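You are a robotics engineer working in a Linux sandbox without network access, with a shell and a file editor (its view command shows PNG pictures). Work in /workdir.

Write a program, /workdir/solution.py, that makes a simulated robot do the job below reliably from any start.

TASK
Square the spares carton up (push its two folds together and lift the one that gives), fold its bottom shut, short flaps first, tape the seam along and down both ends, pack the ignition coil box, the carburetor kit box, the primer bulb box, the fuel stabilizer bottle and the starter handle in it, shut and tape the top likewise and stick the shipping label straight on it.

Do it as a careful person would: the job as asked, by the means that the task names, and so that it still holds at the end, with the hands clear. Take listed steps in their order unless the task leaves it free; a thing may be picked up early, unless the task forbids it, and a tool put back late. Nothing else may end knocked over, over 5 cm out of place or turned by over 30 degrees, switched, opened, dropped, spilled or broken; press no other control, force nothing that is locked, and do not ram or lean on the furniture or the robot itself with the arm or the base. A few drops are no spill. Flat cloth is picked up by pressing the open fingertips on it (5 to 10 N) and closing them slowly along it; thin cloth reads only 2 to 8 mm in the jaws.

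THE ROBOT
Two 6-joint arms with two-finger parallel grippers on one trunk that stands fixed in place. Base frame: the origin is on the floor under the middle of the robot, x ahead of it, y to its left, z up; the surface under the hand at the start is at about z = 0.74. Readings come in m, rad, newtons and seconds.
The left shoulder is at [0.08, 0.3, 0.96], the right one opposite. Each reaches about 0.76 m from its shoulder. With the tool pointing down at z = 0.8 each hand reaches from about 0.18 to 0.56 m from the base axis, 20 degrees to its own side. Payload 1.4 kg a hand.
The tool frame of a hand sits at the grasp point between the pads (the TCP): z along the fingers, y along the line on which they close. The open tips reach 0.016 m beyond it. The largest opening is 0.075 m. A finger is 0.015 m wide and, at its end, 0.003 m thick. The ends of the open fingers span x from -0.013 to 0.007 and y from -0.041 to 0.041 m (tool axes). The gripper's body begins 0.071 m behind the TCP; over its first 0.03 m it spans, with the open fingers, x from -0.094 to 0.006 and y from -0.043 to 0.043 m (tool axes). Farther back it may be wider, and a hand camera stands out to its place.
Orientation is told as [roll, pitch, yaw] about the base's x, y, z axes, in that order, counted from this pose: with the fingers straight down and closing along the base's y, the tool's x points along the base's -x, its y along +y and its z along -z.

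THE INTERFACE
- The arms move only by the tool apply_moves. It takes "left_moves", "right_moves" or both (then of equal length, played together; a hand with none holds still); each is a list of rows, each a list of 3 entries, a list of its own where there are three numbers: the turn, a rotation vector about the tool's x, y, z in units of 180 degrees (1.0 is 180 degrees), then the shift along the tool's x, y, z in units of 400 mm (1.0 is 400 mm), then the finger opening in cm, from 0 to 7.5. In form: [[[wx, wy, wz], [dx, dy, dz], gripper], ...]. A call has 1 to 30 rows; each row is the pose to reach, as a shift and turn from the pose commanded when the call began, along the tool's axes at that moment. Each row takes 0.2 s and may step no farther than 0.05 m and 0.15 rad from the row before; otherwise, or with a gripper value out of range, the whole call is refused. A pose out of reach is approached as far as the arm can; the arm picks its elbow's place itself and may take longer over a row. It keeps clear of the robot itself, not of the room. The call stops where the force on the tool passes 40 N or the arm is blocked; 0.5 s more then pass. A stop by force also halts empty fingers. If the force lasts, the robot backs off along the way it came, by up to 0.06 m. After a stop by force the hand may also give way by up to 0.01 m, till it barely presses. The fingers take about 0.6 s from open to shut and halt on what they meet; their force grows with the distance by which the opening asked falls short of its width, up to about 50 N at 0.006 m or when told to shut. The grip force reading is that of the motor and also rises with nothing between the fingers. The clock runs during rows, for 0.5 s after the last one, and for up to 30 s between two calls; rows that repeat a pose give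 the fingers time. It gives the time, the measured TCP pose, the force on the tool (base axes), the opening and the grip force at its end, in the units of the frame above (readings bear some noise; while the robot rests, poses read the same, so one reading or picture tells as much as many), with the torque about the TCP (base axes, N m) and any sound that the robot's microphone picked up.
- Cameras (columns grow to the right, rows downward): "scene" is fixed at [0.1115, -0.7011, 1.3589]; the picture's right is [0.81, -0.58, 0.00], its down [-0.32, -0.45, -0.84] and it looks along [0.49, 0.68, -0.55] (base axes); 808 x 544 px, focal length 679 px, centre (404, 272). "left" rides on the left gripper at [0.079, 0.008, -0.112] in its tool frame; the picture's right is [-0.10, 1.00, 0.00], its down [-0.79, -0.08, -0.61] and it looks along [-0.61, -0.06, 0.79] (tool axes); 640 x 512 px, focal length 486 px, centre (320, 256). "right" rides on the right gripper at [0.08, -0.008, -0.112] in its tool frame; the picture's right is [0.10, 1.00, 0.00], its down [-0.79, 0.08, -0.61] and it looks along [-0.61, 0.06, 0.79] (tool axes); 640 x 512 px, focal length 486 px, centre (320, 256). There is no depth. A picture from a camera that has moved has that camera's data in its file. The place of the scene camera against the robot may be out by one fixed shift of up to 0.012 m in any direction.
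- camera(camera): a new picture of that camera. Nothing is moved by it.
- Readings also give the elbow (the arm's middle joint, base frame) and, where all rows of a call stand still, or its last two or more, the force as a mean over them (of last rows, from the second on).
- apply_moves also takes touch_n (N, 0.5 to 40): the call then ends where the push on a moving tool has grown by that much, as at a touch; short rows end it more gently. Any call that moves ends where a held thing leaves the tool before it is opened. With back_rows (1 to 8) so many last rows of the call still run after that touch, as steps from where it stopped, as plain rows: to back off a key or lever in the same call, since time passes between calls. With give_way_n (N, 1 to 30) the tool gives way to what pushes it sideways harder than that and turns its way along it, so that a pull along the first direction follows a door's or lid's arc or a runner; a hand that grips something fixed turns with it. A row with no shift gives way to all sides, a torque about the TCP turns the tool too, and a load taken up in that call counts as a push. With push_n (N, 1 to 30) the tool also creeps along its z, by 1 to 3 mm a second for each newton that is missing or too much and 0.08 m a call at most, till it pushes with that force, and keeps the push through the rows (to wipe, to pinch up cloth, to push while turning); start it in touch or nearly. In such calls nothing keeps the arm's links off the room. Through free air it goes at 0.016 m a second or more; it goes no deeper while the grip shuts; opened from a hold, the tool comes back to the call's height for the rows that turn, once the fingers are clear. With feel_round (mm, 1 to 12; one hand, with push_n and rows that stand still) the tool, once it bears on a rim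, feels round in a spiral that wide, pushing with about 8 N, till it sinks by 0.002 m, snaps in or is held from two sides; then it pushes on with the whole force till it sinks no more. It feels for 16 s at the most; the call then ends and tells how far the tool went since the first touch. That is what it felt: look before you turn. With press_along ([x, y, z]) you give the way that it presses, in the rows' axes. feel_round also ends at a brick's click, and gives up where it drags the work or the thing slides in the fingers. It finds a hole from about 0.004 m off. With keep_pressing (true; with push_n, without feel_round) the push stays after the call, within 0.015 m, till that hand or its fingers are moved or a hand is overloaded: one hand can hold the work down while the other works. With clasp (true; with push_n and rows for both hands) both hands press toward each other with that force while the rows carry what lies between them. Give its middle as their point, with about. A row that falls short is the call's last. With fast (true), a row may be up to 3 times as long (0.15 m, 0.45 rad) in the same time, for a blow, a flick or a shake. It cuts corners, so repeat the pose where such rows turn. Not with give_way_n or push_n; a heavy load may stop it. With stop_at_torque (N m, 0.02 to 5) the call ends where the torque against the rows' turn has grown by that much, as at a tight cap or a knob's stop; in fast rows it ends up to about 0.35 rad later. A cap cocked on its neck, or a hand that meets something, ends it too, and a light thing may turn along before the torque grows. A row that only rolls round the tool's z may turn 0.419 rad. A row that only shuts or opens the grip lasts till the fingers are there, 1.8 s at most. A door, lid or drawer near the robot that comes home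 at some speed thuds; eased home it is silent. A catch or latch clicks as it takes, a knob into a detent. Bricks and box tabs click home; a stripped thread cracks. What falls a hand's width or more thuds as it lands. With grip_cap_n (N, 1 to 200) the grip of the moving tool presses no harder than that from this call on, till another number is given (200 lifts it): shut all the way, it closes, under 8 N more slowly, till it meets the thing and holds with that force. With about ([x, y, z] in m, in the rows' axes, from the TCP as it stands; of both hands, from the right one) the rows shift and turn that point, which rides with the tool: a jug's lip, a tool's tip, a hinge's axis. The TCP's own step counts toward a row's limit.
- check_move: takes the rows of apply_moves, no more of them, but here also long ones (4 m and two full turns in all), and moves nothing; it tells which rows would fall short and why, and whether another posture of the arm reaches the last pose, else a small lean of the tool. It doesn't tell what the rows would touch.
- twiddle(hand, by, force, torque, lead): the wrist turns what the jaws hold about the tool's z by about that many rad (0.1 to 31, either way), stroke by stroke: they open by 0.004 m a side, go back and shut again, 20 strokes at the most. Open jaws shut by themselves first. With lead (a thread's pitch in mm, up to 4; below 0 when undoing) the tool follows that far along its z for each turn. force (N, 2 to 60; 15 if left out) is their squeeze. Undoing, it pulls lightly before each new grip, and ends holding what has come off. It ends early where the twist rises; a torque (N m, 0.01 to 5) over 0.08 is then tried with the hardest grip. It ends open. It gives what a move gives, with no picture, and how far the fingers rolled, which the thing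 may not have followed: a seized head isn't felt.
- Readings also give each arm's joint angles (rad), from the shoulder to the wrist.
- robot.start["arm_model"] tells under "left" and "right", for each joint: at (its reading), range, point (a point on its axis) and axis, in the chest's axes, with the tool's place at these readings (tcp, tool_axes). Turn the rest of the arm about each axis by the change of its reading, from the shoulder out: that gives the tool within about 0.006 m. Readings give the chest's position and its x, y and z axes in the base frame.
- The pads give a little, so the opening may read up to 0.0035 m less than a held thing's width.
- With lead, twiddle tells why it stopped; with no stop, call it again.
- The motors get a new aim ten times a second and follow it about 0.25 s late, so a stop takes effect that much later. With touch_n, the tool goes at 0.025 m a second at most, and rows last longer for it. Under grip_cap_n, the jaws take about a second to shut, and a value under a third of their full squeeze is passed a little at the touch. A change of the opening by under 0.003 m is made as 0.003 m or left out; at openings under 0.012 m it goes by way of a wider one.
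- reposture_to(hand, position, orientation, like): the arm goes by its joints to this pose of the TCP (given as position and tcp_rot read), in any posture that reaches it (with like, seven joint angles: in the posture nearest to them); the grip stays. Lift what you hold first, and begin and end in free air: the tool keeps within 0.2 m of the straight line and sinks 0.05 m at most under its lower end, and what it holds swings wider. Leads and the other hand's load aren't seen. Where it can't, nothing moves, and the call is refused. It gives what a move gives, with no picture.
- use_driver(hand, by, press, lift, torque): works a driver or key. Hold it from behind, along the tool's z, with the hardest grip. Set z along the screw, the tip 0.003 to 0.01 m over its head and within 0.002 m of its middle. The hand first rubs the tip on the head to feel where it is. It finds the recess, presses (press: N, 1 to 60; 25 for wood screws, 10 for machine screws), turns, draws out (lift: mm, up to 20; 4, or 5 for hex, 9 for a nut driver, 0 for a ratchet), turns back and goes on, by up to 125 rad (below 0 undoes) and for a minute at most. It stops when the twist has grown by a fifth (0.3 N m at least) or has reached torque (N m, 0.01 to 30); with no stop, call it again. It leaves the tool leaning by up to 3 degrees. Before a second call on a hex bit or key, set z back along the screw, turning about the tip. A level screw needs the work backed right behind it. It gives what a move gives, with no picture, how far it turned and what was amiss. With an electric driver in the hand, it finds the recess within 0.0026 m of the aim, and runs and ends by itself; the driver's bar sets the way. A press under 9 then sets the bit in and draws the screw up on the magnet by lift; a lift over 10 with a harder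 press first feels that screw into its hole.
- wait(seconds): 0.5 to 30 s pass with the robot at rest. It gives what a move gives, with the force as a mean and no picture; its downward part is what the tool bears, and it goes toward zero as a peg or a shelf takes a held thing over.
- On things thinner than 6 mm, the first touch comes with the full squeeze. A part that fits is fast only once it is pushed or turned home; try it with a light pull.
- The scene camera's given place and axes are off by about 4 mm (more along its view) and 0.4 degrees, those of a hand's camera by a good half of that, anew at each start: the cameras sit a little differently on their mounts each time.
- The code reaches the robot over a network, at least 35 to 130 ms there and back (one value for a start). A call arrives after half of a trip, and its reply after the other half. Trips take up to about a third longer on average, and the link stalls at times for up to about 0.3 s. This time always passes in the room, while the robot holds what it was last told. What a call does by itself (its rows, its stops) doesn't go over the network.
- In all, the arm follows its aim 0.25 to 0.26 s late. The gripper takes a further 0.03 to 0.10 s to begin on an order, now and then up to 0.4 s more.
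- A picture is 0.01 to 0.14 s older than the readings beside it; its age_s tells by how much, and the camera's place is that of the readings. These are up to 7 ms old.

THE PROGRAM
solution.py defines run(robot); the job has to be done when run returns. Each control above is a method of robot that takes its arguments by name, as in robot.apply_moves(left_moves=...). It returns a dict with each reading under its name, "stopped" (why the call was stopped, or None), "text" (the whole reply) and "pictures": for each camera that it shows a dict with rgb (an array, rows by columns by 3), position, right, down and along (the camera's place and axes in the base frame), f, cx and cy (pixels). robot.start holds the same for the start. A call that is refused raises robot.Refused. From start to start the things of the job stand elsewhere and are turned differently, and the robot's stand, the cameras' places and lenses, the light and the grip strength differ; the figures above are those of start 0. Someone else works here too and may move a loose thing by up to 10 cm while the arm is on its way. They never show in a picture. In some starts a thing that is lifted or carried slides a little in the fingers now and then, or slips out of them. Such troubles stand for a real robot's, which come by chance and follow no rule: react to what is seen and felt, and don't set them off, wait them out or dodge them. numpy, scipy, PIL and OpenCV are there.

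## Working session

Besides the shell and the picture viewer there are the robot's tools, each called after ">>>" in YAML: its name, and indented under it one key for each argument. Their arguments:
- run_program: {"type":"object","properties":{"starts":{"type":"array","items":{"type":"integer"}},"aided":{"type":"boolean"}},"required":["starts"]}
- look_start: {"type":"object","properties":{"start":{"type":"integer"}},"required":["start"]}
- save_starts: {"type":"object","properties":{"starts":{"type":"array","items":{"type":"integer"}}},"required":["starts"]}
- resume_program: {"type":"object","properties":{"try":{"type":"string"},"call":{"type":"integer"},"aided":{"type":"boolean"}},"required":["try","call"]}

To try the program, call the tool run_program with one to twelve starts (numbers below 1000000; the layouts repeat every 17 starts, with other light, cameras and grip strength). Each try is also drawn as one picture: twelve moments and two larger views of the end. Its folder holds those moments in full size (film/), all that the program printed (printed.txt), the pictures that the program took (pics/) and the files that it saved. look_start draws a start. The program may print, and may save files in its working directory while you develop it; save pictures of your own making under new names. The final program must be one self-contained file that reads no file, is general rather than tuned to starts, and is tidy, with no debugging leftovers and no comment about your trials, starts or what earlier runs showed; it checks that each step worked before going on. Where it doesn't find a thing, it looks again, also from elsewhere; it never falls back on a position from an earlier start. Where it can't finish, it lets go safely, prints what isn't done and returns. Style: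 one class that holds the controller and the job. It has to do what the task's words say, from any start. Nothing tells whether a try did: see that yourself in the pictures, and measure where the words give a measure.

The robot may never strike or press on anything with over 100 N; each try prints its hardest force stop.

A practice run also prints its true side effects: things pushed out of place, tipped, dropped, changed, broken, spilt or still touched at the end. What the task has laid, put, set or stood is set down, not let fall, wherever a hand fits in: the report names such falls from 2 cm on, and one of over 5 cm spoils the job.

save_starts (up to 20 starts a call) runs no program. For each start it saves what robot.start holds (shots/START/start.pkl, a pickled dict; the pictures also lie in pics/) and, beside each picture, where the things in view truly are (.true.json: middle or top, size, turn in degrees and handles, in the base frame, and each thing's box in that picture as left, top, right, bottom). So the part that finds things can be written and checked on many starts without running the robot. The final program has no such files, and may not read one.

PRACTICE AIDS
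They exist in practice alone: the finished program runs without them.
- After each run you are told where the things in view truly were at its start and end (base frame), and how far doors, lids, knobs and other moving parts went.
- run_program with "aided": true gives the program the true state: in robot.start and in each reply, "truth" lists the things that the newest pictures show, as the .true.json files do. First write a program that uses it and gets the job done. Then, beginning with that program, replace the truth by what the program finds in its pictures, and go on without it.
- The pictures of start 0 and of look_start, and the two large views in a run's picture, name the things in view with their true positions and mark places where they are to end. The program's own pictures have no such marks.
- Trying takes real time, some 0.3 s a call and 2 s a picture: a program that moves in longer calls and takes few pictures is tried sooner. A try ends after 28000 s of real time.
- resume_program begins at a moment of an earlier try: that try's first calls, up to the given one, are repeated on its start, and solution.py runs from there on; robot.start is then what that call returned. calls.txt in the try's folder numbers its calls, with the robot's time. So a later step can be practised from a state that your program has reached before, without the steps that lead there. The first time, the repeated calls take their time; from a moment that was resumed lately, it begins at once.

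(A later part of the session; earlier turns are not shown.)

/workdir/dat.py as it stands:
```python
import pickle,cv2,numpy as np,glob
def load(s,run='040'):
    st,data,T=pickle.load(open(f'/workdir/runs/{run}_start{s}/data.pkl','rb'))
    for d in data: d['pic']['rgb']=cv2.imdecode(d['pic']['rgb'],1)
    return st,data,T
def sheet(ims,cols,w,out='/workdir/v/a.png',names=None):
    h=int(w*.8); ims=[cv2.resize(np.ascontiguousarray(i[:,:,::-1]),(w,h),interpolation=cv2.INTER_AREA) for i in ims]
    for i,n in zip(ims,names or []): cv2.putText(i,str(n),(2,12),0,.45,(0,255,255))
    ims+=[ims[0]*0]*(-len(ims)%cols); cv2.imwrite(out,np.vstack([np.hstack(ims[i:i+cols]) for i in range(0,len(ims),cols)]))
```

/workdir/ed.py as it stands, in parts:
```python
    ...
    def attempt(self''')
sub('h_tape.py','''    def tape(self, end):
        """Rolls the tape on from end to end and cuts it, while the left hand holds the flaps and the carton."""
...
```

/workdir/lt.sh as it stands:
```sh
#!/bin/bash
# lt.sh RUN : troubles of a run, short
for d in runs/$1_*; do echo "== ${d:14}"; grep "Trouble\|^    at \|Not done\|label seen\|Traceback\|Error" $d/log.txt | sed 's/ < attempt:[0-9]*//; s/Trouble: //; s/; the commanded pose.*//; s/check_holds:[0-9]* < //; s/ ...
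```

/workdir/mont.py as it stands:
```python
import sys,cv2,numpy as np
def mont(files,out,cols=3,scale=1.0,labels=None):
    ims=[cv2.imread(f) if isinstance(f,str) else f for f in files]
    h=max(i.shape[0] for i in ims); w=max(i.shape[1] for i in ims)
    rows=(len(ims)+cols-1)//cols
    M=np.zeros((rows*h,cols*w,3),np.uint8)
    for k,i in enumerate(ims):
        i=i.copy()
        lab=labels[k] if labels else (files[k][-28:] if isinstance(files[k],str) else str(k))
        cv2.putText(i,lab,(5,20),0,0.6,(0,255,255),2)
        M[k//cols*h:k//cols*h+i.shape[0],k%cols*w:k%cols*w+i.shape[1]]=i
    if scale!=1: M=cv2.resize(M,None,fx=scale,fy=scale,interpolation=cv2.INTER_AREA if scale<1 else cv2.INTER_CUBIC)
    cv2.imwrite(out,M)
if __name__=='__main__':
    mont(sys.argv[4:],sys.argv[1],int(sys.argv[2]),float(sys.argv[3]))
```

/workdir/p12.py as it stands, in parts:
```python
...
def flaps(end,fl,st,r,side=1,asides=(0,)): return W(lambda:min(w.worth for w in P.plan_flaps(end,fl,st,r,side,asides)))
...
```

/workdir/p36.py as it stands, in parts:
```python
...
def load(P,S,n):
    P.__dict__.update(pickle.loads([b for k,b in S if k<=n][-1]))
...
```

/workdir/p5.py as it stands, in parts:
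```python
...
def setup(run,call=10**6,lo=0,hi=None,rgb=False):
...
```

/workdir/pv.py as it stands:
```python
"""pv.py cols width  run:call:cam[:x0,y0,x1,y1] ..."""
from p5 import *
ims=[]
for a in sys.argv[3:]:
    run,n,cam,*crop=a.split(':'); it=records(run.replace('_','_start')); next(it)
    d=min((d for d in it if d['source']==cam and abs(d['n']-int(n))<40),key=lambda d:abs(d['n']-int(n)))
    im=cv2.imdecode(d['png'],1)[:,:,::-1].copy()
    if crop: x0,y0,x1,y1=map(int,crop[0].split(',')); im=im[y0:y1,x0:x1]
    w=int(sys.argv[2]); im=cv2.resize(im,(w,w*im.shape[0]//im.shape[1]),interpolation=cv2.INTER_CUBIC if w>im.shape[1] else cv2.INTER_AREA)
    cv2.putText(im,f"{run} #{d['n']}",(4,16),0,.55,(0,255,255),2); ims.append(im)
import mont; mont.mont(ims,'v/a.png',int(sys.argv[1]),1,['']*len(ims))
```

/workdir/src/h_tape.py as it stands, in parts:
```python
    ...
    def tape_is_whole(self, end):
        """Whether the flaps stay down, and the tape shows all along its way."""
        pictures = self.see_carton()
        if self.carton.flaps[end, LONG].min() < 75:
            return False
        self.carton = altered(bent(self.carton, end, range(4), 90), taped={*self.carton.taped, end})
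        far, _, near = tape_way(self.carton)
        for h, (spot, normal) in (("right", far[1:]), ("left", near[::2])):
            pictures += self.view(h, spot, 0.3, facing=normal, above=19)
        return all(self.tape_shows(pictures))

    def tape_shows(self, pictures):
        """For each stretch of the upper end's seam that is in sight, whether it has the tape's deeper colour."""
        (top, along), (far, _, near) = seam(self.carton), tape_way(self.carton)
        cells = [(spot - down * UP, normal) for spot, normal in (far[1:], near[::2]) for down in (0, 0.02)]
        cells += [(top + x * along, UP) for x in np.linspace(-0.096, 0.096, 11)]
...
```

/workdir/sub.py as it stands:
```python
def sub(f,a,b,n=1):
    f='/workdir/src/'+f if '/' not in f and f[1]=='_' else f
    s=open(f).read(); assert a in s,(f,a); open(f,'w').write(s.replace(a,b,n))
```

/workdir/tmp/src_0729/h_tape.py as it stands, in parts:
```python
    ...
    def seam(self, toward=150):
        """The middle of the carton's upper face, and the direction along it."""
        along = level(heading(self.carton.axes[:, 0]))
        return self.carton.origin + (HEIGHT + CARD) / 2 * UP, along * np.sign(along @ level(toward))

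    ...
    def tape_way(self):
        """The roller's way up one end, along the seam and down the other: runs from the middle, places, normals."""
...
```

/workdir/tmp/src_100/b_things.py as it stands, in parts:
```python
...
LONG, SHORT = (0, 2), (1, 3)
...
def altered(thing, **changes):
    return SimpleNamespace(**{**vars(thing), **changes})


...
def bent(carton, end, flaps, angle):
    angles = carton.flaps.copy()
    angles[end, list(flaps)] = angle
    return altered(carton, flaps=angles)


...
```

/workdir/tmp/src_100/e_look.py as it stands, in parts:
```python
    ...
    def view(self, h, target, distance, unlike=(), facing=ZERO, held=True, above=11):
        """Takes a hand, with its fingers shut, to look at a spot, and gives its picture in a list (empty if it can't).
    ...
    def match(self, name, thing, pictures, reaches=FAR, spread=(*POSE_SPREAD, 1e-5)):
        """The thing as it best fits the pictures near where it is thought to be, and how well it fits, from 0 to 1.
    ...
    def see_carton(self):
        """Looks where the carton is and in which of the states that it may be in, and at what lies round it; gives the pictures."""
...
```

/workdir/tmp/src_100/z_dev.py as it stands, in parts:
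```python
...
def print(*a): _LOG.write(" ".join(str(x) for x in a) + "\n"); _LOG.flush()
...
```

```bash
cd /workdir; ./lt.sh 100; grep -h INJECT runs/100_start*/log.txt | wc -l
```

```text
== 67
the fuel stabilizer bottle has slipped out of the left hand @travel #392
the starter handle has slipped out of the left hand @travel #585
the starter handle wasn't gripped as it should be @take < transfer < bring < pack #614
the tape gun has slipped out of the right hand @move #752
the tape gun has slipped out of the right hand @travel #819
the tape gun lies on its other side @take_gun < return_gun < tape #839
   x2
   label seen [-0.0033  0.0038 -1.5019] 1.0 100 -11.0
the tape gun lies on its other side @take_gun < return_gun #931
   x7
Not done: putting the tape gun back
== 68
the starter handle wasn't where it had been @approach < take < transfer < bring < clear #82
the carburetor kit box has slipped out of the left hand @travel #467
the starter handle has slipped out of the left hand @travel #669
the tape gun has slipped out of the right hand @travel #875
the tape gun isn't to be seen @see < approach < take < take_gun < return_gun #1082
   x3
the tape has a gap, or doesn't hold the flaps down @tape #1340
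the tape gun isn't to be seen @see < approach < take < take_gun < roll_tape #1447
   x2
Not done: taping the top, labelling the carton, checking the label, putting the tape gun back
== 69
the tape has a gap, or doesn't hold the flaps down @tape #343
   x7
Not done: taping the bottom, standing the carton upright, packing the carburetor kit box, packing the fuel stabilizer bottle, packing the ignition coi
== 70
the ignition coil box has slipped out of the left hand @travel #616
the starter handle has slipped out of the left hand @travel #685
the starter handle is out of reach @drag_spare < bring < pack #734
   x6
Not done: packing the starter handle, folding the top's short flaps, folding the top's long flaps, taping the top, labelling the carton, checking the 
== 71
the fuel stabilizer bottle has slipped out of the left hand @travel #481
the starter handle has slipped out of the left hand @travel #650
the tape gun has slipped out of the right hand @travel #856
the right hand found no free way @travel < approach < take < take_gun < return_gun #962
   x3
   label seen [-0.0033  0.0013 -1.4412] 0.95 109 -12.0
the right hand found no free way @travel < approach < take < take_gun < return_gun #1063
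   x7
Not done: putting the tape gun back
== 72
the carburetor kit box has slipped out of the left hand @travel #425
the ignition coil box wasn't gripped as it should be @take < transfer < bring < pack #555
stopped in row 7 (left hand): the arm was blocked (hand on something outside) @move < drag < drag_spare < bring < pack #578
   x6
Not done: packing the ignition coil box, packing the primer bulb box, packing the starter handle, folding the top's short flaps, folding the top's lon
== 73
the carburetor kit box has slipped out of the left hand @travel #457
the starter handle has slipped out of the left hand @travel #644
the tape gun has slipped out of the right hand @travel #815
the right hand found no free way @travel < approach < take < take_gun < return_gun #925
   x3
   label seen [ 0.0057  0.002  -1.3751] 0.76 109 -10.0
the right hand found no free way @travel < approach < take < take_gun < return_gun #1064
   x7
Not done: putting the tape gun back
== 74
the primer bulb box has slipped out of the left hand @travel #537
the starter handle has slipped out of the left hand @travel #569
the starter handle is out of reach @drag_spare < bring < pack #627
   x6
Not done: packing the starter handle, folding the top's short flaps, folding the top's long flaps, taping the top, labelling the carton, checking the 
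== 75
the carburetor kit box has slipped out of the left hand @travel #442
the carburetor kit box wasn't where it had been @approach < take < transfer < pack #503
   x4
the carburetor kit box wasn't gripped as it should be @take < transfer < pack #597
the ignition coil box wasn't where it had been @approach < take < transfer < pack #729
the starter handle has slipped out of the left hand @travel #826
the tape gun has slipped out of the right hand @travel #1036
the right hand found no free way @travel < approach < take < take_gun < return_gun #1153
   x3
   label seen [ 0.0062  0.0014 -0.8931] 0.91 109 -60.0
the right hand found no free way @travel < approach < take < take_gun < return_gun #1262
   x7
Not done: putting the tape gun back
== 76
the ignition coil box has slipped out of the left hand @travel #546
the primer bulb box wasn't where it had been @approach < take < transfer < pack #660
the starter handle has slipped out of the left hand @travel #724
the short flaps didn't go down far enough @shut_short #890
   x7
Not done: folding the top's short flaps, folding the top's long flaps, taping the top, labelling the carton, checking the label, putting the tape gun 
== 77
stopped in row 7 (left hand): the arm was blocked (hand on something outside) @move < drag < drag_spare < bring < pack #459
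the fuel stabilizer bottle has slipped out of the left hand @travel #500
the fuel stabilizer bottle can't be laid flat @topple < bring < pack #591
   x5
Not done: packing the fuel stabilizer bottle, packing the ignition coil box, packing the primer bulb box, packing the starter handle, folding the top'
== 78
the ignition coil box has slipped out of the left hand @travel #542
the starter handle has slipped out of the left hand @travel #695
the short flaps didn't go down far enough @shut_short #829
   x7
Not done: folding the top's short flaps, folding the top's long flaps, taping the top, labelling the carton, checking the label, putting the tape gun 
25
```

```bash
cd /workdir; grep -n "MARK\|Trouble\|find carton\|tape #\|^==\|STOP\|TEXT" runs/100_start69/log.txt | cut -c1-210 | sed -n 1,75p
```

```text
16:MARK finding the things call 75 t 180.1 cpu 42
50:   find carton #154 -19 10 1 mm -5.3 deg sk 3/2 0.99 233 | -19 10 1 mm -5.3 deg sk 3/2 0.99 233
62:== handover #172 at [0.393 0.13  0.819] x -88.7 z [1.   0.02 0.02] skew 106 bot [1 0 0 0] top [? 0 0 1]
65:== alone #176 at [0.393 0.135 0.814] x -89.4 z [ 1.    0.01 -0.  ] skew 111 bot [1 0 0 0] top [? 0 0 1]
68:== over #178 at [0.395 0.172 0.821] x -83.0 z [ 0.99  0.12 -0.  ] skew 133 bot [1 0 0 0] top [? ? 0 1]
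71:   find carton #185 -1 -11 -8 mm -6.9 deg sk 87/87 0.97 295 | -1 -11 -8 mm -6.9 deg sk 87/87 0.97 295
73:MARK squaring the carton up call 185 t 354.6 cpu 57
75:   find carton #198 -1 4 -1 mm -0.1 deg sk 92/92 0.90 358 | 42 -0 -45 mm 0.1 deg sk 88/92 0.45 271
91:== bent #212 at [ 0.388 -0.01   0.864] x -92.2 z [-0.  0. -1.] skew 92 bot [1 93 0 99] top [? 0 ? 1]
94:   find carton #219 -3 4 -1 mm 0.0 deg sk 92/92 0.93 333 | -3 4 -1 mm -0.1 deg sk 92/92 0.90 319
110:== bent #231 at [ 0.389 -0.01   0.864] x -92.1 z [ 0. -0. -1.] skew 92 bot [1 151 ? 156] top [0 0 ? 1]
113:   find carton #238 -3 4 -1 mm -0.1 deg sk 92/92 0.94 321 | -3 4 -1 mm -0.1 deg sk 92/92 0.94 324
114:MARK folding the bottom's short flaps call 238 t 438.7 cpu 66
116:   find carton #251 -4 5 -1 mm -0.3 deg sk 92/91 0.87 309 | -22 17 -1 mm -53.1 deg sk 86/91 0.25 300
134:== bent #267 at [ 0.421 -0.023  0.864] x -34.5 z [ 0.  0. -1.] skew 90 bot [90 92 90 95] top [4 ? ? ?]
137:   find carton #274 -1 5 -1 mm 0.3 deg sk 89/89 0.91 317 | -1 5 -1 mm 0.5 deg sk 89/89 0.74 323
138:MARK folding the bottom's long flaps call 274 t 496.4 cpu 70
141:== held #292 at [ 0.423 -0.022  0.864] x -33.8 z [-0.  0. -1.] skew 88 bot [90 92 90 95] top [? ? ? 1]
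145:== touch #298 at [ 0.424 -0.022  0.864] x -33.8 z [ 0.  0. -1.] skew 88 bot [90 92 90 95] top [? ? ? 1]
149:  TEXT 299 ['heard: rip']
151:  TEXT 300 ['heard: rip']
153:  TEXT 303 ['heard: rip']
156:  TEXT 305 ['heard: rip']
158:  TEXT 306 ['heard: rip']
160:== half #307 at [ 0.424 -0.022  0.864] x -33.8 z [ 0.  0. -1.] skew 88 bot [90 92 90 95] top [? ? ? 1]
164:  TEXT 311 ['heard: rip']
166:  TEXT 312 ['heard: rip']
168:  TEXT 313 ['heard: rip, rip']
171:  TEXT 317 ['heard: rip']
174:  TEXT 319 ['heard: rip']
177:  TEXT 321 ['heard: snap']
180:   find carton #343 -3 3 -1 mm -0.5 deg sk 89/88 0.82 283 | -3 3 -1 mm -0.4 deg sk 89/88 0.80 279
182:Trouble: the tape has a gap, or doesn't hold the flaps down
184:== trouble #344 at [ 0.423 -0.024  0.864] x -33.4 z [-0. -0. -1.] skew 88 bot [90 92 90 95] top [? ? ? 1]
185:   find carton #352 -2 4 -1 mm 0.1 deg sk 89/88 0.87 280
189:== held #367 at [ 0.428 -0.027  0.864] x -33.4 z [ 0.  0. -1.] skew 88 bot [90 ? 90 95] top [1 ? ? 1]
193:== touch #372 at [ 0.428 -0.027  0.864] x -33.4 z [ 0.  0. -1.] skew 88 bot [90 ? 90 95] top [? ? ? 1]
197:  TEXT 373 ['heard: rip']
199:  TEXT 374 ['heard: rip']
203:  TEXT 379 ['heard: rip']
206:  TEXT 381 ['heard: rip']
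208:  TEXT 382 ['heard: rip']
211:== half #384 at [ 0.428 -0.027  0.864] x -33.4 z [ 0.  0. -1.] skew 88 bot [90 ? 90 95] top [1 ? ? 1]
215:  TEXT 388 ['heard: rip']
217:  TEXT 389 ['heard: rip']
219:  TEXT 390 ['heard: rip']
221:  TEXT 391 ['heard: rip']
223:  TEXT 394 ['heard: rip']
226:  TEXT 396 ['heard: rip']
228:  TEXT 397 ['heard: rip']
230:  TEXT 398 ['heard: snap']
233:   find carton #421 -4 5 -1 mm -0.4 deg sk 89/88 0.79 272 | -4 5 -1 mm -0.4 deg sk 89/88 0.79 261
235:Trouble: the tape has a gap, or doesn't hold the flaps down
237:== trouble #422 at [ 0.429 -0.029  0.864] x -32.4 z [-0. -0. -1.] skew 88 bot [90 92 90 95] top [? ? ? 1]
238:   find carton #430 -3 5 -1 mm -0.1 deg sk 89/88 0.79 276 | -3 5 -1 mm -0.1 deg sk 89/88 0.79 292
242:== held #445 at [ 0.435 -0.033  0.864] x -32.3 z [-0.  0. -1.] skew 88 bot [90 ? 90 95] top [0 ? ? 1]
246:  TEXT 451 ['heard: rip']
247:== touch #452 at [ 0.435 -0.033  0.864] x -32.2 z [ 0. -0. -1.] skew 88 bot [90 ? 90 95] top [? ? ? 1]
251:  TEXT 453 ['heard: rip']
253:  TEXT 454 ['heard: rip']
257:  TEXT 460 ['heard: rip']
260:  TEXT 462 ['heard: rip']
262:  TEXT 463 ['heard: rip']
265:== half #465 at [ 0.435 -0.033  0.864] x -32.3 z [ 0.  0. -1.] skew 88 bot [90 ? 90 95] top [0 ? ? 1]
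269:  TEXT 469 ['heard: rip']
271:  TEXT 470 ['heard: rip']
273:  TEXT 471 ['heard: rip, rip']
276:  TEXT 476 ['heard: rip']
279:  TEXT 478 ['heard: rip']
281:  TEXT 479 ['heard: snap']
284:   find carton #498 -5 4 -1 mm -0.6 deg sk 89/88 0.82 291 | -5 4 -1 mm -0.5 deg sk 89/88 0.81 284
286:Trouble: the tape has a gap, or doesn't hold the flaps down
288:== trouble #499 at [ 0.436 -0.034  0.864] x -32.1 z [-0. -0. -1.] skew 88 bot [90 92 90 95] top [? ? ? 1]
289:   find carton #507 -2 4 -1 mm 0.0 deg sk 89/88 0.80 266 | -2 4 -1 mm 0.0 deg sk 89/88 0.79 267
293:== held #522 at [ 0.444 -0.038  0.864] x -31.9 z [ 0.  0. -1.] skew 88 bot [90 ? 90 95] top [0 ? ? 1]
```

View /workdir/runs/100_start69/film.png

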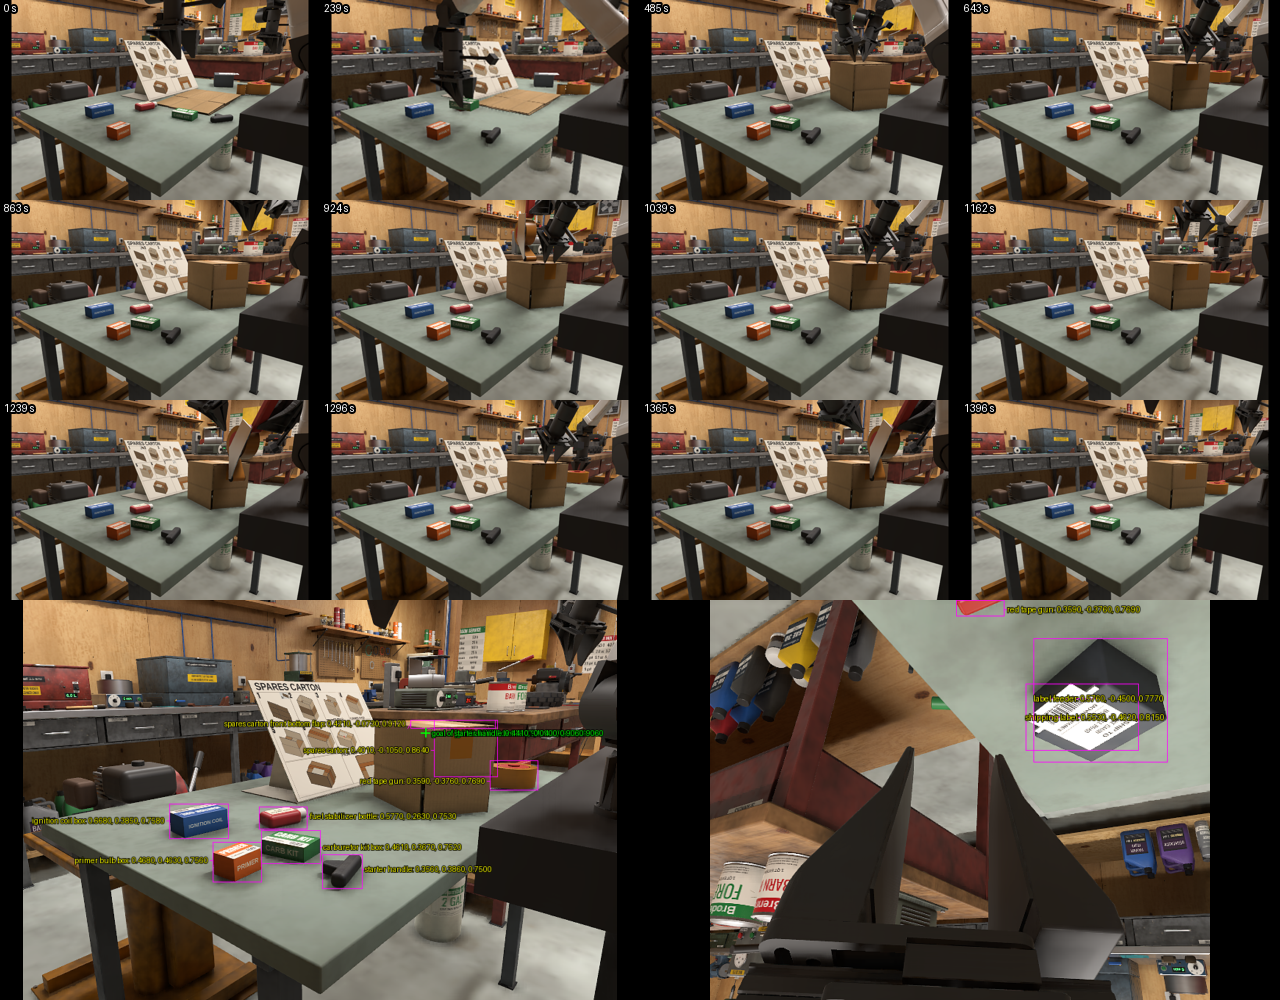

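```bash
cd /workdir && cat p5.py | head -50; cat > p46.py <<'E'
from p5 import *
run,call=sys.argv[1],int(sys.argv[2])
P,pics=setup(run,call-8,lo=call-10) if 0 else setup(run,call,lo=call-9)
print([(p.source,p.n) for p in pics]); print(P.carton.flaps,[m.flaps for m in P.maybe])
for g in [P.carton,*P.maybe]:
    c,sh=P.match("carton",g,pics); print(g.flaps.round(),c.flaps.round(),sh,c.seen)
E
python3 p46.py 100_start69 343; python3 pv.py 3 520 $(python3 - <<'E'
import pickle
f=open('/workdir/runs/100_start69/pics.pkl','rb'); pickle.load(f); o=[]
try:
    while 1:
        r=pickle.load(f)
        if 335<=r['n']<=343: o.append(f"100_69:{r['n']}:{r['source']}")
except EOFError: pass
print(*o)
E
)
```

```text
"""offline harness on pics.pkl / states.pkl"""
import glob,sys,time,os,pickle
os.chdir('/workdir')
from dat import sheet
exec(''.join(open(f).read() for f in sorted(glob.glob('/workdir/src/[a-z]_*.py'))))
class Rob:
    rows=0; Refused=Exception
def records(run):
    f=open(f'/workdir/runs/{run}/pics.pkl','rb'); yield pickle.load(f)
    try:
        while True: yield pickle.load(f)
    except EOFError: pass
def setup(run,call=10**6,lo=0,hi=None,rgb=False):
    it=records(run); r=Rob(); r.start=next(it); os.makedirs('tmp/p',exist_ok=True); os.chdir('tmp/p'); P=Dev(r,state=(run,call)); os.chdir('/workdir'); pics=[]
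    P.save=lambda:0
    for d in it:
        if not lo<=d['n']<=(hi or call): continue
        p=SimpleNamespace(**d); im=cv2.imdecode(p.png,1)
        hid=shadow(p,p.cover); hid[410:]|=p.source in HANDS; p.image=develop(im,hid); pics.append(p)
        if rgb: p.rgb=im
        del p.png
    P.place_cameras(pics)
    if run<'072' and pics: P.learn_tints(pics)
    else:
        for p in pics: balance(p,P.tints[p.source])
    return P,pics
def draw(P,p,name,thing,size=None,mag=1):
    im=cv2.resize(p.rgb,None,fx=mag,fy=mag,interpolation=cv2.INTER_CUBIC); U=[]
    for b,c in parts_of(name,thing):
        w,pl,px,nm=outline(p,b,P.obstacles(name,'unknown'))
        if not len(w): continue
        sc=p.focal/max(norm(b[0][0]-p.eye),.15); off,vis=find_edges(p,c,px,nm,max(3,round(.006*sc))); U+=list(px[vis])
        for u,o,v in zip(px,off,vis):
            if v: cv2.circle(im,tuple((u*mag*16-8).astype(int)),24,(0,255,0) if abs(o)<max(2,.003*sc) else (255,0,255),-1,cv2.LINE_AA,4)
    if len(U)<8: return None
    if size is None: return im
    c=(np.min(U,0)+np.max(U,0))/2*mag; s=int(max(np.ptp(U,axis=0).max()*1.3,size)*mag)
    return cv2.getRectSubPix(im,(int(s*1.25),s),tuple(c))
[('left', 340), ('right', 342), ('scene', 343)]
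[[90.     90.     90.     90.    ]
 [ 1.4032  1.1736  0.8099  1.4418]] [array([[52.6088, 89.4098, 51.7333, 91.5154],
       [ 1.4032,  1.1736,  0.8099,  1.4418]])]
[[90. 90. 90. 90.]
 [ 1.  1.  1.  1.]] [[87. 90. 72. 90.]
 [ 3.  1.  1.  1.]] 0.7992831541218638 279
[[53. 89. 52. 92.]
 [ 1.  1.  1.  1.]] [[72. 89. 70. 92.]
 [ 2.  1.  2.  1.]] 0.8197879858657244 283
```

View /workdir/v/a.png

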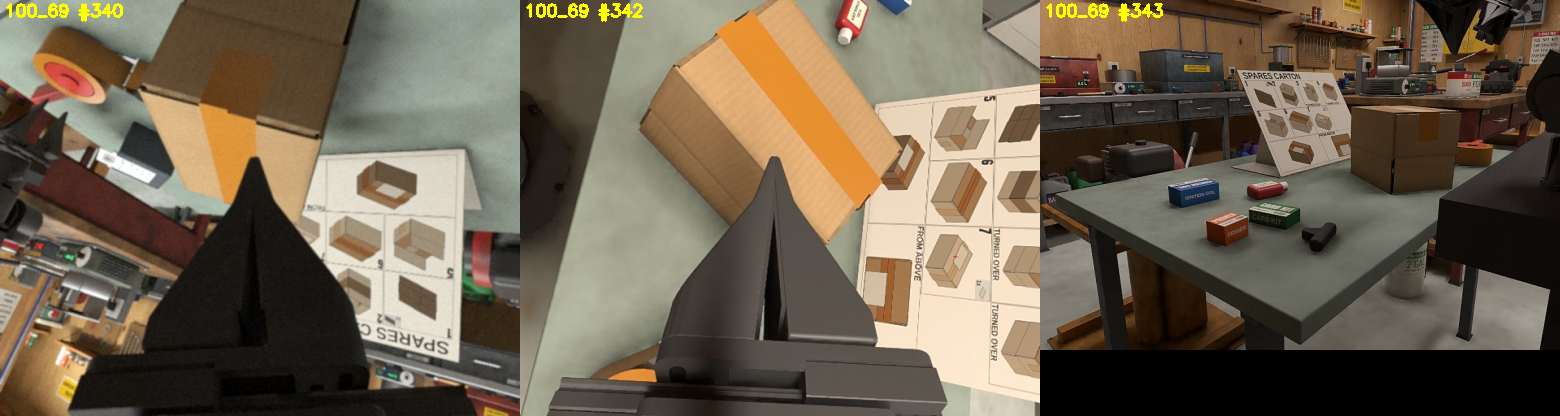

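```bash
cd /workdir && sed -n 1,175p src/c_see.py
```

```text
# ---------------------------------------------------------------- pictures

# A tint is log(red / green) + i log(blue / green). Colours: the hue, seen from the table's tint, and the
# strengths between which a pixel comes to count.
TABLE_TINT, GREY_TINT = -0.05 - 0.08j, 0.08 + 0.09j
COLOURS = {"blue": (130, 0.1, 0.4), "green": (-150, 0.12, 0.4), "red": (0, 0.25, 0.6), "orange": (-47, 0.5, 0.75),
           "card": (-41, 0.03, 0.36)}
EDGE = np.r_[np.linspace(0.04, 0.16, 10), 0, -np.linspace(0.16, 0.04, 10)]

# How far off the arms, the scene camera and a thing's pose may be, and how far from a model edges are sought.
ARM_SPREAD, SCENE_SPREAD = np.repeat([0.02, 0.02, 0.01, 0.002, 0.004], 3), np.repeat([0.007, 0.006], 3)
POSE_SPREAD = vec(0.03, 0.03, 15)
NEAR = (0.012, 0.007, 0.004, 0.004)
FAR = (0.03, 0.02) + NEAR

# Where the table is looked over: bearings and distances from each arm's column, the likeliest places first.
SCANS = ((25, -10, -45), (0.3, 0.55)), ((60, 100, 135), (0.3, 0.5)), ((80, 45, 5, -30), (0.42, 0.65))


def ramp(value, low, high):
    return np.clip((value - low) / (high - low), 0, 1)


def camera_pose(shot):
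    axes = np.array([shot["right"], shot["down"], shot["along"]]).T
    return np.array(shot["position"]), Rotation.from_matrix(axes).as_matrix()


def project(picture, points):
    """The pixels (..., 2) of points (..., 3), and their depths."""
    local = (points - picture.eye) @ picture.axes
    return picture.centre + picture.focal * local[..., :2] / np.maximum(local[..., 2:], 0.01), local[..., 2]


def blocked(eye, points, boxes, reach=np.inf):
    """Whether the rays from the eye through the points meet a box within reach (1 is as far as the point)."""
    centre, axes, half = (np.array(part) for part in zip(*boxes))
    start = np.einsum("...bi,bij->...bj", eye[..., None, :] - centre, axes)
    rays = np.einsum("ni,bij->nbj", points - eye, axes) + 1e-12
    a, b = (-half - start) / rays, (half - start) / rays
    near, far = np.minimum(a, b).max(2), np.maximum(a, b).min(2)
    return ((near < far) & (far > 0) & (near < reach)).any(1)


def shadow(picture, hulls):
    """The pixels that convex bodies cover, each given by its corners."""
    cover = np.zeros((2 * picture.centre[::-1]).astype(int), np.uint8)
    for corners in hulls:
        pixels, depth = project(picture, corners)
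        if depth.min() > 0.01:
            cv2.fillConvexPoly(cover, cv2.convexHull(np.clip(pixels, -9000, 9000).astype(np.int32)), 1)
    return cover


def develop(rgb, cover):
    """A picture's four layers: two of tint as against a usual table's, light, and whether it is uncovered."""
    logs = np.log(cv2.GaussianBlur(rgb.astype(np.float32), (0, 0), 0.9) + 8)
    red, blue = logs[..., 0] - logs[..., 1], logs[..., 2] - logs[..., 1]
    red = np.where(logs[..., 0] > np.log(255), np.maximum(red, -0.7 * blue), red)
    layers = [red - TABLE_TINT.real, blue - TABLE_TINT.imag, logs.mean(2) - 4.4, 2 - 4 * cover.astype(np.float32)]
    return np.clip(128.5 + 80 * np.dstack(layers), 0, 255).astype(np.uint8)


def balance(picture, table):
    """Makes a developed picture's tint and light count from those of the table."""
    red, blue, light, free = (picture.image.transpose(2, 0, 1) - np.float32(128)) / 80
    unclipped = ramp(light, 1.135, 1.1)
    red, blue = (red - table.real) * unclipped, (blue - table.imag) * unclipped
    bare = (np.exp(-(red ** 2 + blue ** 2) / 0.002) * unclipped * (free > 0) * (light > -0.2))[::8, ::8] + 1e-6
    lit = bare * light[::8, ::8]
    local = (cv2.GaussianBlur(lit, (0, 0), 3) + 0.01 * lit.sum() / bare.sum()) / (cv2.GaussianBlur(bare, (0, 0), 3) + 0.01)
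    picture.image[..., :3] = np.clip(128.5 + 80 * np.dstack([red, blue, light - cv2.resize(local, light.shape[::-1])]), 0, 255)


def table_tint(pictures, spots):
    """The most common tint near the usual that developed pictures show at these spots of the table."""
    shown = [tones(picture, project(picture, spots[None, ~blocked(picture.eye, spots, FURNITURE[1:], 1)])[0])
             for picture in pictures]
    tints = np.concatenate([[0]] + [tint[(np.abs(tint) < 0.2) & (light < 1.08)] for _, tint, light in shown])
    table = np.median(tints.real) + 1j * np.median(tints.imag)
    for _ in range(6):
        table = np.average(tints, weights=np.exp(-np.abs(tints - table) ** 2 / 0.002))
    return complex(table)


def sample(image, pixels):
    """An image's values at pixels (n, m, 2); 0 outside it."""
    return cv2.remap(image, np.clip(pixels, -9, 9999).astype(np.float32) - 0.5, None, cv2.INTER_LINEAR)


def tones(picture, pixels):
    """Which of the pixels (n, m, 2) can be seen, and the tint and light of those."""
    values = sample(picture.image, pixels)
    seen = values[..., 3] == 255
    red, blue, light, _ = (values[seen].T - np.float32(128)) / 80
    return seen, red + 1j * blue, light


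def likeness(picture, pixels, colours):
    """How much the pixels (n, m, 2) look like one of these colours, from 0 to 1; nan where they can't be seen."""
    (seen, tint, light), values, maps = tones(picture, pixels), np.full(pixels.shape[:2], np.nan, np.float32), []
    pale = ramp(np.abs(tint - 0.8 * GREY_TINT), 0.28, 0.18)
    grey = ramp((tint * np.conj(GREY_TINT)).real / abs(GREY_TINT) ** 2, 0.2, 0.8)
    for colour in colours.split():
        if colour in COLOURS:
            hue, low, high = COLOURS[colour]
            maps.append(ramp(np.abs(tint), low, high) * ramp(np.abs(wrap(np.angle(tint, deg=True) - hue)), 36, 20))
        elif colour == "table":
            maps.append(ramp(np.abs(tint), 0.11, 0.06) * ramp(light, -0.9, -0.5))
        elif colour == "bare":
            maps.append(ramp(np.abs(tint), 0.065, 0.03) * ramp(light, -0.9, -0.5))
        else:
            maps.append(pale * {"grey": grey, "white": ramp(light, 0.06, 0.26), "dark": grey * ramp(light, -0.2, -0.55)}[colour])
    values[seen] = np.max(maps, 0)
    return values


def tape_depth(pictures, spot, normal, across, others):
    """How much less blue a spot of the seam is than the card beside it, or nan. From some sides the tape's gloss hides that."""
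    aside, depths = np.array([-0.012, -0.006, 0.006, 0.012, -0.048, -0.042, -0.036, 0.036, 0.042, 0.048]), []
    for picture in pictures:
        seen, tint, _ = tones(picture, project(picture, spot + aside[None, :, None] * across)[0])
        if (seen[0, :4].all() and seen.sum() >= 7 and unit(picture.eye - spot) @ normal > 0.3
                and not blocked(picture.eye, spot[None], others, 1)[0]):
            depths.append(np.median(tint[4:].imag) - np.median(tint[:4].imag))
    return max(depths, default=np.nan)


def box_points(boxes, which, places):
    centre, axes, half = (np.array(part)[which] for part in zip(*boxes))
    return centre + np.einsum("nij,nj->ni", axes, places * half)


def outline(picture, boxes, others):
    """Points on the outline of boxes that the others don't hide.

    For each: the box, the place in it (-1 to 1 each way), the pixel and the outward normal."""
    which, places, ways = [], [], []
    for i, (centre, axes, half) in enumerate(boxes):
        eye, step = (picture.eye - centre) @ axes, 9 * max(norm(picture.eye - centre), 0.2) / picture.focal
        for a, b, c in product(range(3), (-1, 1), (-1, 1)):
            count = int(2 * half[a] / step + 0.5)
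            if count and (b * eye[a - 1] > half[a - 1]) != (c * eye[a - 2] > half[a - 2]):
                edge = np.zeros((count, 3))
                edge[:, a], edge[:, a - 1], edge[:, a - 2] = (2 * np.arange(count) + 1) / count - 1, b, c
                which, places, ways = which + [i] * count, places + list(edge), ways + [axes[:, a]] * count
    which, places, ways = np.array(which, int), np.reshape(places, (-1, 3)), np.reshape(ways, (-1, 3))
    points = box_points(boxes, which, places)
    pixels, depth = project(picture, points)
    out = unit(np.cross(ways, points - picture.eye))
    out *= (np.sign((out * (points - box_points(boxes, which, 0))).sum(1)) * depth / picture.focal)[:, None]
    keep = (depth > 0.04) & (np.abs(pixels - picture.centre) < picture.centre - 4).all(1)
    for beyond, among, reach in ((0.3, boxes, np.inf), (5, boxes, np.inf), (0, others, 0.98)):
        keep[keep] = ~blocked(picture.eye, (points + beyond * out)[keep], among, reach)
    return which[keep], places[keep], pixels[keep], unit(out[keep] @ picture.axes[:, :2])


def find_edges(picture, colours, pixels, normals, reach):
    """How far along the normals the colours end (nan where they don't), and which points can be seen at all."""
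    steps = np.arange(-reach - 5, reach + 5.1, 0.5)
    profiles = likeness(picture, pixels[:, None] + normals[:, None] * steps[:, None], colours)
    drop = np.lib.stride_tricks.sliding_window_view(profiles, len(EDGE), 1) @ EDGE
    best = np.nan_to_num(drop - 0.25 * np.abs(steps[10:-10]) / reach, nan=-1).argmax(1)
    return np.where(drop[np.arange(len(best)), best] > 0.35, steps[10:-10][best], np.nan), ~np.isnan(drop[:, 2 * reach])


def fit(build, guess, spread, pictures, reaches, others, expected=0):
    """Fits a model to the edges in pictures. build(values) gives its parts and may move the cameras.

    Gives the values, the share of the outline in sight that lies on an edge, and that outline's length in points."""
    values = np.array(guess, float)
    for reach in (*reaches, None):
        matches, good, seen = [], 0, 0
```

```bash
cd /workdir && python3 - <<'E'
from sub import sub
sub('h_tape.py','''        """Whether the flaps stay down, and the tape shows all along its way."""
        pictures = self.see_carton()
        if self.carton.flaps[end, LONG].min() < 75:
            return False
        self.carton = altered(bent(self.carton, end, range(4), 90), taped={*self.carton.taped, end})
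        far, _, near = tape_way(self.carton)
        for h, (spot, normal) in (("right", far[1:]), ("left", near[::2])):
            pictures += self.view(h, spot, 0.3, facing=normal, above=19)
        return all(self.tape_shows(pictures))

    def tape_shows(self, pictures):
        """For each stretch of the upper end's seam that is in sight, whether it has the tape's deeper colour."""
        (top, along), (far, _, near) = seam(self.carton), tape_way(self.carton)
''','''        """Whether the tape shows all along its way, and so holds the flaps down."""
        pictures = self.see_carton()
        shut = self.match("carton", altered(bent(self.carton, end, range(4), 90), taped={*self.carton.taped, end}), pictures)[0]
        far, _, near = tape_way(shut)
        for h, (spot, normal) in (("right", far[1:]), ("left", near[::2])):
            pictures += self.view(h, spot, 0.3, facing=normal, above=19)
        whole = all(self.tape_shows(shut, pictures))
        if whole or self.carton.flaps[end, LONG].min() > 75:
            self.carton = shut
        return whole

    def tape_shows(self, carton, pictures):
        """For each stretch of the upper end's seam that is in sight, whether it has the tape's deeper colour."""
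        (top, along), (far, _, near) = seam(carton), tape_way(carton)
''')
E
grep -n "tape_shows" src/*.py; grep -n "MARK\|Trouble\|find carton\|^==\|STOP\|calibr" runs/100_start76/log.txt | cut -c1-190 | sed -n 1,22p
```

```text
src/h_tape.py:48:        whole = all(self.tape_shows(shut, pictures))
src/h_tape.py:53:    def tape_shows(self, carton, pictures):
1:   calibrated 19 0.75
2:   calibrated 19 0.95
11:   calibrated 19 0.86
12:   calibrated 19 0.86
14:   calibrated 32 0.8
16:MARK finding the things call 77 t 184.4 cpu 39
51:   find carton #156 -5 30 -0 mm 1.4 deg sk 2/2 1.00 247 | -5 30 -0 mm 1.4 deg sk 2/2 1.00 247
71:== handover #200 at [0.398 0.094 0.818] x -89.1 z [1.   0.02 0.02] skew 105 bot [1 0 0 0] top [? ? 0 1]
74:== alone #204 at [0.398 0.096 0.816] x -89.3 z [1.   0.01 0.01] skew 107 bot [1 0 0 0] top [? ? 0 1]
77:== over #206 at [0.401 0.138 0.819] x -82.4 z [0.99 0.13 0.  ] skew 134 bot [1 0 0 0] top [? ? 0 1]
80:   find carton #213 -1 -0 -0 mm -1.9 deg sk 84/85 0.96 282 | 4 -34 -13 mm -1.6 deg sk 55/85 0.55 251
81:MARK squaring the carton up call 213 t 391.6 cpu 51
83:   find carton #226 -4 4 0 mm -0.2 deg sk 96/83 0.85 236 | -39 0 0 mm -0.2 deg sk 96/83 0.38 222
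85:   find carton #239 -4 6 0 mm -0.2 deg sk 97/83 0.84 241 | -4 6 0 mm -0.2 deg sk 97/83 0.84 241
87:   find carton #252 -1 6 -1 mm 0.0 deg sk 93/87 0.87 305 | 43 1 -45 mm 0.1 deg sk 92/87 0.52 256
103:== bent #265 at [ 0.391 -0.008  0.864] x -91.7 z [-0.  0.  1.] skew 88 bot [? 0 1 0] top [-1 93 -1 103]
106:   find carton #272 -3 4 -1 mm -0.0 deg sk 93/87 0.84 294 | -3 4 -1 mm -0.0 deg sk 93/87 0.84 294
122:== bent #284 at [ 0.393 -0.008  0.864] x -92.0 z [0. 0. 1.] skew 87 bot [? 0 0 0] top [? 156 -1 153]
125:   find carton #291 -3 5 -1 mm 0.1 deg sk 92/87 0.92 326 | -3 5 -1 mm 0.1 deg sk 92/87 0.92 319
126:MARK folding the bottom's short flaps call 291 t 522.7 cpu 65
128:   find carton #304 -2 6 -1 mm -0.0 deg sk 92/87 0.87 311 | -17 10 -1 mm -0.0 deg sk 93/87 0.18 301
144:== bent #319 at [ 0.421 -0.029  0.864] x -34.9 z [ 0. -0.  1.] skew 87 bot [0 ? 4 ?] top [90 95 90 92]
```

```bash
cd /workdir && grep -n -A12 "wasn't gripped" runs/100_start72/log.txt | cut -c1-220 | head -24; grep -n -B9 -A2 "Trouble: stopped" runs/100_start77/log.txt | cut -c1-220 | head -14
```

```text
248:Trouble: the ignition coil box wasn't gripped as it should be
249-    at take:1385 < transfer:1445 < bring:1599 < pack:2152 < attempt:2346 #555
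250-== trouble #556 at [0.394 0.006 0.79 ] x -87.8 z [-0.  0.  1.] skew 87 bot [? 90 90 ?] top [0 -42 ? -45]
251-   find carton #564 -5 -5 -0 mm -0.7 deg sk 87/87 0.91 366
252-   find ignitio #567 -18 -3 mm -1.9 deg 0.93 28 | -18 -3 mm -1.9 deg 0.93 28
253-   drag plan ignitio [-0.077  0.002  0.   ] [-0.208  -0.0174  0.    ] 0.99
254-   press ignitio {'left': array([ 0.8, -0.2, -0.6])} 0.71
255-   approach ignitio -18 -3 mm -1.9 deg -> -8 -13 mm -1.8 deg dz -9 1.0 42 [np.float64(0.69), np.float64(1.0)]
256-   find ignitio #573 -15 -3 mm 0.8 deg 1.00 40 | -15 -3 mm 0.9 deg 1.00 40
257-  STOP 578 ['stopped in row 7 (left hand): the arm was blocked (hand on something outside); the commanded pose is now the measured one']
258-Trouble: stopped in row 7 (left hand): the arm was blocked (hand on something outside); the commanded pose is now the measured one
259-    at move:857 < drag:1528 < drag_spare:1548 < bring:1601 < pack:2152 #578
260-== trouble #579 at [0.394 0.006 0.79 ] x -87.8 z [-0.  0.  1.] skew 87 bot [? 90 90 ?] top [0 -42 ? -45]
216-== packed #445 at [0.391 0.005 0.79 ] x -91.8 z [-0. -0.  1.] skew 88 bot [90 90 ? ?] top [1 -45 0 -48]
217-  #445 t=821.7 l pt [ 0.417 -0.017  0.88 ] e [ -0.3   2.7 -12.1] deg [ 0.7  0.7 -0.1] F [-0.1, 0.0, -1.3] w 0.057 0.0
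218-  #445 t=821.7 r pt [ 0.272 -0.45   1.034] e [-0.8 -0.8 -2.4] deg [ 0.1  0.4 -0.1] F [-0.8, -0.2, 0.8] w 0.0 39.3
219-   find carton #450 -3 -3 -0 mm -0.1 deg sk 88/88 0.94 294
220-MARK packing the carburetor kit box call 450 t 827.8 cpu 93
221-   drag plan fuel st [-0.1209  0.0123  0.    ] [-0.2419  0.0247  0.    ] 1.0
222-   press fuel st {'left': array([ 0.5,  0.5, -0.7])} 1.03
223-   approach fuel st -6 -6 mm 0.0 deg -> -2 -2 mm 0.7 deg dz -5 0.97 104 [np.float64(0.27), np.float64(0.93)]
224-  STOP 459 ['stopped in row 7 (left hand): the arm was blocked (hand on something outside); the commanded pose is now the measured one']
225:Trouble: stopped in row 7 (left hand): the arm was blocked (hand on something outside); the commanded pose is now the measured one
226-    at move:857 < drag:1528 < drag_spare:1548 < bring:1601 < pack:2152 #459
227-== trouble #460 unseen
```

```bash
cd /workdir && sed -n 1,112p src/g_job.py; sed -n 78,90p runs/100_start76/log.txt | cut -c1-200
```

```text
    # ------------------------------------------------------------ the carton

    def plan_carry(self, start, goal):
        """How both hands clasp the carton by two walls and take it to the goal: their ways and the plan's worth.

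        A carton that is tipped is clasped close to its weight's middle, so that it turns with the fingertips and doesn't swing."""
        spin = rotvec_of(goal.axes @ start.axes.T)
        count = 2 + int(np.degrees(norm(spin)) / 8)
        cartons = [standing(start, origin=start.origin + (goal.origin - start.origin) * f, axes=turn(spin * f) @ start.axes)
                   for f in np.linspace(0, 1, count)]
        cartons = [start] + [altered(c, origin=c.origin + 0.014 * UP) for c in cartons] + [goal]
        around, lean, flip, roll = np.array(list(product(range(0, 360, 6), (52, 58, 64, 70), (0, 180), (0, 18, -18)))).T
        turns, boxes = about(X, around) @ about(Y, -lean) @ about(Y, -90) @ about(UP, 90 + flip + roll), self.obstacles("carton")
        costs = abs(lean - 62) / 60 + abs(roll) / 50
        pivot = (0.003 * goal.axes[2] + 0.011 * UP * len(start.taped)) * (start.axes[2] @ goal.axes[2] < 0.5)

        def poses(normal, carton, gap, rows=slice(None)):
            R = carton.axes @ frame(UP, normal) @ turns[rows]
            spot = pivot + normal * (np.abs(normal) @ vec(LENGTH, WIDTH, 0) / 2 + CARD + gap)
            return touching(carton.origin + carton.axes @ spot, carton.axes @ normal, R), R

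        def stages_of(option, h):
            some = [(start, 0.025), (goal, 0.025)] + [(c, 0) for c in [start, goal] + cartons[1:-1:3] + cartons[-2:-1]]
            return [(*poses(option[h], c, gap), boxes, panels(c)) for c, gap in some], costs + 0.3 * abs(option[h][1])

        normals = [n for n in (X, -X, Y, -Y) if max(abs(c.axes[2] @ n) for c in (start, goal)) < 0.3
                   and (start.axes + goal.axes)[1] @ n > 0.3]
        found, worth = self.share([{h: SIDE[h] * normal for h in HANDS} for normal in normals], stages_of)
        if found is None:
            return SimpleNamespace(worth=worth, goal=goal)
        normal, picks = found[0]["left"], found[1]
        steps = [(start, 0.025, 0), (start, 0, 0)] + [(c, 0, 8 if normal[0] else 5.5) for c in cartons] + [(goal, 0, 0), (goal, 0.025, 0)]
        ways = {h: [(*poses(normal * SIDE[h], c, gap, k), 0, -squeeze * SIDE[h] * c.axes @ normal) for c, gap, squeeze in steps]
                for h, k in picks.items()}
        return SimpleNamespace(worth=worth, goal=goal, ways=ways)

    def carry(self, plan):
        """Carries the carton and looks how it stands. One that is tipped may also have stayed as it was, or have rolled on."""
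        print("   carry", plan.goal.origin[:2], round(heading(plan.goal.axes[:, 0])), plan.goal.axes[:, 2].round(), round(plan.worth, 2))  #D
        self.reach(plan.ways)
        self.maybe = [plan.goal]
        for rows, speed, hold in ((slice(1, 3), 0.05, 1), (slice(3, -3), 0.1, 0), (slice(-3, None), 0.05, 0)):
            self.move({h: way[rows] for h, way in plan.ways.items()}, speed=speed, hold=hold)
        spin = rotvec_of(plan.goal.axes @ self.carton.axes.T)
        rolled = [standing(plan.goal, origin=plan.goal.origin + run * unit(np.cross(spin, UP)), axes=turn(spin) @ plan.goal.axes)
                  for run in (0.06, 0.11) if norm(spin[:2]) > 1]
        self.carton, self.maybe = plan.goal, [self.carton, *rolled]
        self.see_carton()

    @staticmethod
    def good_enough(plans, worth=0.35):
        """The first plan that is at ease, else the best."""
        seen = []
        for plan in plans:
            seen.append(plan)
            if plan.worth > worth:
                break
        return max(seen, key=lambda plan: plan.worth)

    def stand(self, end, place):
        """Stands the carton at a work place with this end up: tips it as often as it takes, and turns it.

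        Where it hasn't followed a turn, the next turn is wider."""
        def at(origin, bearing, tip=0):
            return standing(carton, origin=origin, axes=about(UP, wrap(bearing - now, 180)) @ carton.axes @ about(X, tip))

        lag = 0
        for _ in range(8):
            carton, bearing = self.carton, heading(place.axes[:, 0])
            rise, now = (2 * end - 1) * carton.axes[2, 2], heading(carton.axes[:, 0])
            if rise > 0.9 and abs(wrap(bearing - now, 180)) < 8 and norm((carton.origin - place.origin)[:2]) < 0.02:
                return
            tips = [tip for tip in (90, -90) if (2 * end - 1) * (carton.axes @ about(X, tip))[2, 2] > rise + 0.5]
            if tips:
                spots = [self.across.origin + vec(x, y, 0) for y, x in product((0, 0.035, -0.035), (0, -0.025, 0.025))]
                tips.sort(key=lambda tip: (at(spots[0], 90, tip).axes @ at(spots[0], 90).axes.T)[2, 0])
                tipped = self.good_enough(altered(self.plan_carry(at(spot, 90), at(spot, 90, tip)), spot=spot)
                                          for spot, tip in product(spots, tips))
                there = abs(wrap(now - 90, 180)) < 5 and norm((carton.origin - tipped.spot)[:2]) < 0.012
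                goals = [tipped.goal] + [at(tipped.spot, 90)] * (not there)
            else:
                goals = [at(place.origin, bearing + lag)] + [at(place.origin, now + wrap(bearing - now, 180) / 2)] * bool(
                    abs(wrap(bearing - now, 180)) > 20)
            plan = self.good_enough(self.plan_carry(carton, goal) for goal in goals)
            if plan.worth == -np.inf:
                raise RuntimeError("the carton can't be clasped")
            self.carry(plan)
            lag = np.clip(wrap(heading(plan.goal.axes[:, 0]) - heading(self.carton.axes[:, 0]), 180), -15, 15) * (abs(
                wrap(heading(self.carton.axes[:, 0]) - now, 180)) < 8)
        raise RuntimeError("the carton didn't come to stand as it should")

    # ------------------------------------------------------------ the flaps

    def plan_flap(self, h, carton, end, wall, stages, radius, side, aside, fence):
        """How a hand bears on a flap, from outside (side 1) or from inside (-1).

        A stage gives the flap's angle (None: at rest), the tips' gap from it and their distance from the hinge."""
        turns, follow = np.concatenate([self.turns] * 2), np.repeat([0.0, 0.3], len(self.turns))
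        rest, boxes = carton.flaps[end, wall], self.obstacles("carton") + fence
        head_on = np.abs(turns[:, :, 2] @ walls(carton)[2][wall])

        def poses(rows, angle, gap=0.0, out=radius):
            angle = rest if angle is None else angle
            inner = max(angle, 0) if side > 0 else angle
            hinge, edge, face = flap_frame(carton, end, wall, inner)
            R = turn(np.outer(follow[rows], np.radians(inner) * np.cross(face, edge))) @ turns[rows]
            point = hinge + FLAP * flap_frame(carton, end, wall, angle)[1] - (FLAP - out) * edge
            return touching(point + side * (CARD / 2 + gap) * face + aside * walls(carton)[1][wall % 2], side * face, R), R, side * face

        def at(angle, gap=0.0, out=radius, force=0.0):
            p, R, face = poses(slice(k, k + 1), angle, gap, out)
  #206 t=379.3 l pt [0.36  0.219 0.822] e [ -5.6   9.1 -11.9] deg [1.8 1.7 0.1] F [1.1, 1.1, 0.7] w 0.0 45.1
  #206 t=379.3 r pt [ 0.377 -0.003  0.91 ] e [ 5.6 -1.   2.4] deg [ 0.  -0.8 -0.3] F [1.0, -0.5, -0.8] w 0.0 42.3
   find carton #213 -1 -0 -0 mm -1.9 deg sk 84/85 0.96 282 | 4 -34 -13 mm -1.6 deg sk 55/85 0.55 251
MARK squaring the carton up call 213 t 391.6 cpu 51
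   carry [0.39 0.  ] -90 [ 0. -0. -1.] 0.53
   find carton #226 -4 4 0 mm -0.2 deg sk 96/83 0.85 236 | -39 0 0 mm -0.2 deg sk 96/83 0.38 222
   carry [0.39 0.  ] -90 [ 1. -0.  0.] 0.93
   find carton #239 -4 6 0 mm -0.2 deg sk 97/83 0.84 241 | -4 6 0 mm -0.2 deg sk 97/83 0.84 241
   carry [0.39 0.  ] -90 [ 0.  0. -1.] 0.59
   find carton #252 -1 6 -1 mm 0.0 deg sk 93/87 0.87 305 | 43 1 -45 mm 0.1 deg sk 92/87 0.52 256
   plans [0.86, 0.8]
   sweep left 2 off 0.001 f 0.2 [ 0.2 -0.2  0. ] slid 0.000
   sweep right -1 off 0.002 f -0.0 [ 0.1 -0.  -0.5] slid -0.001
```

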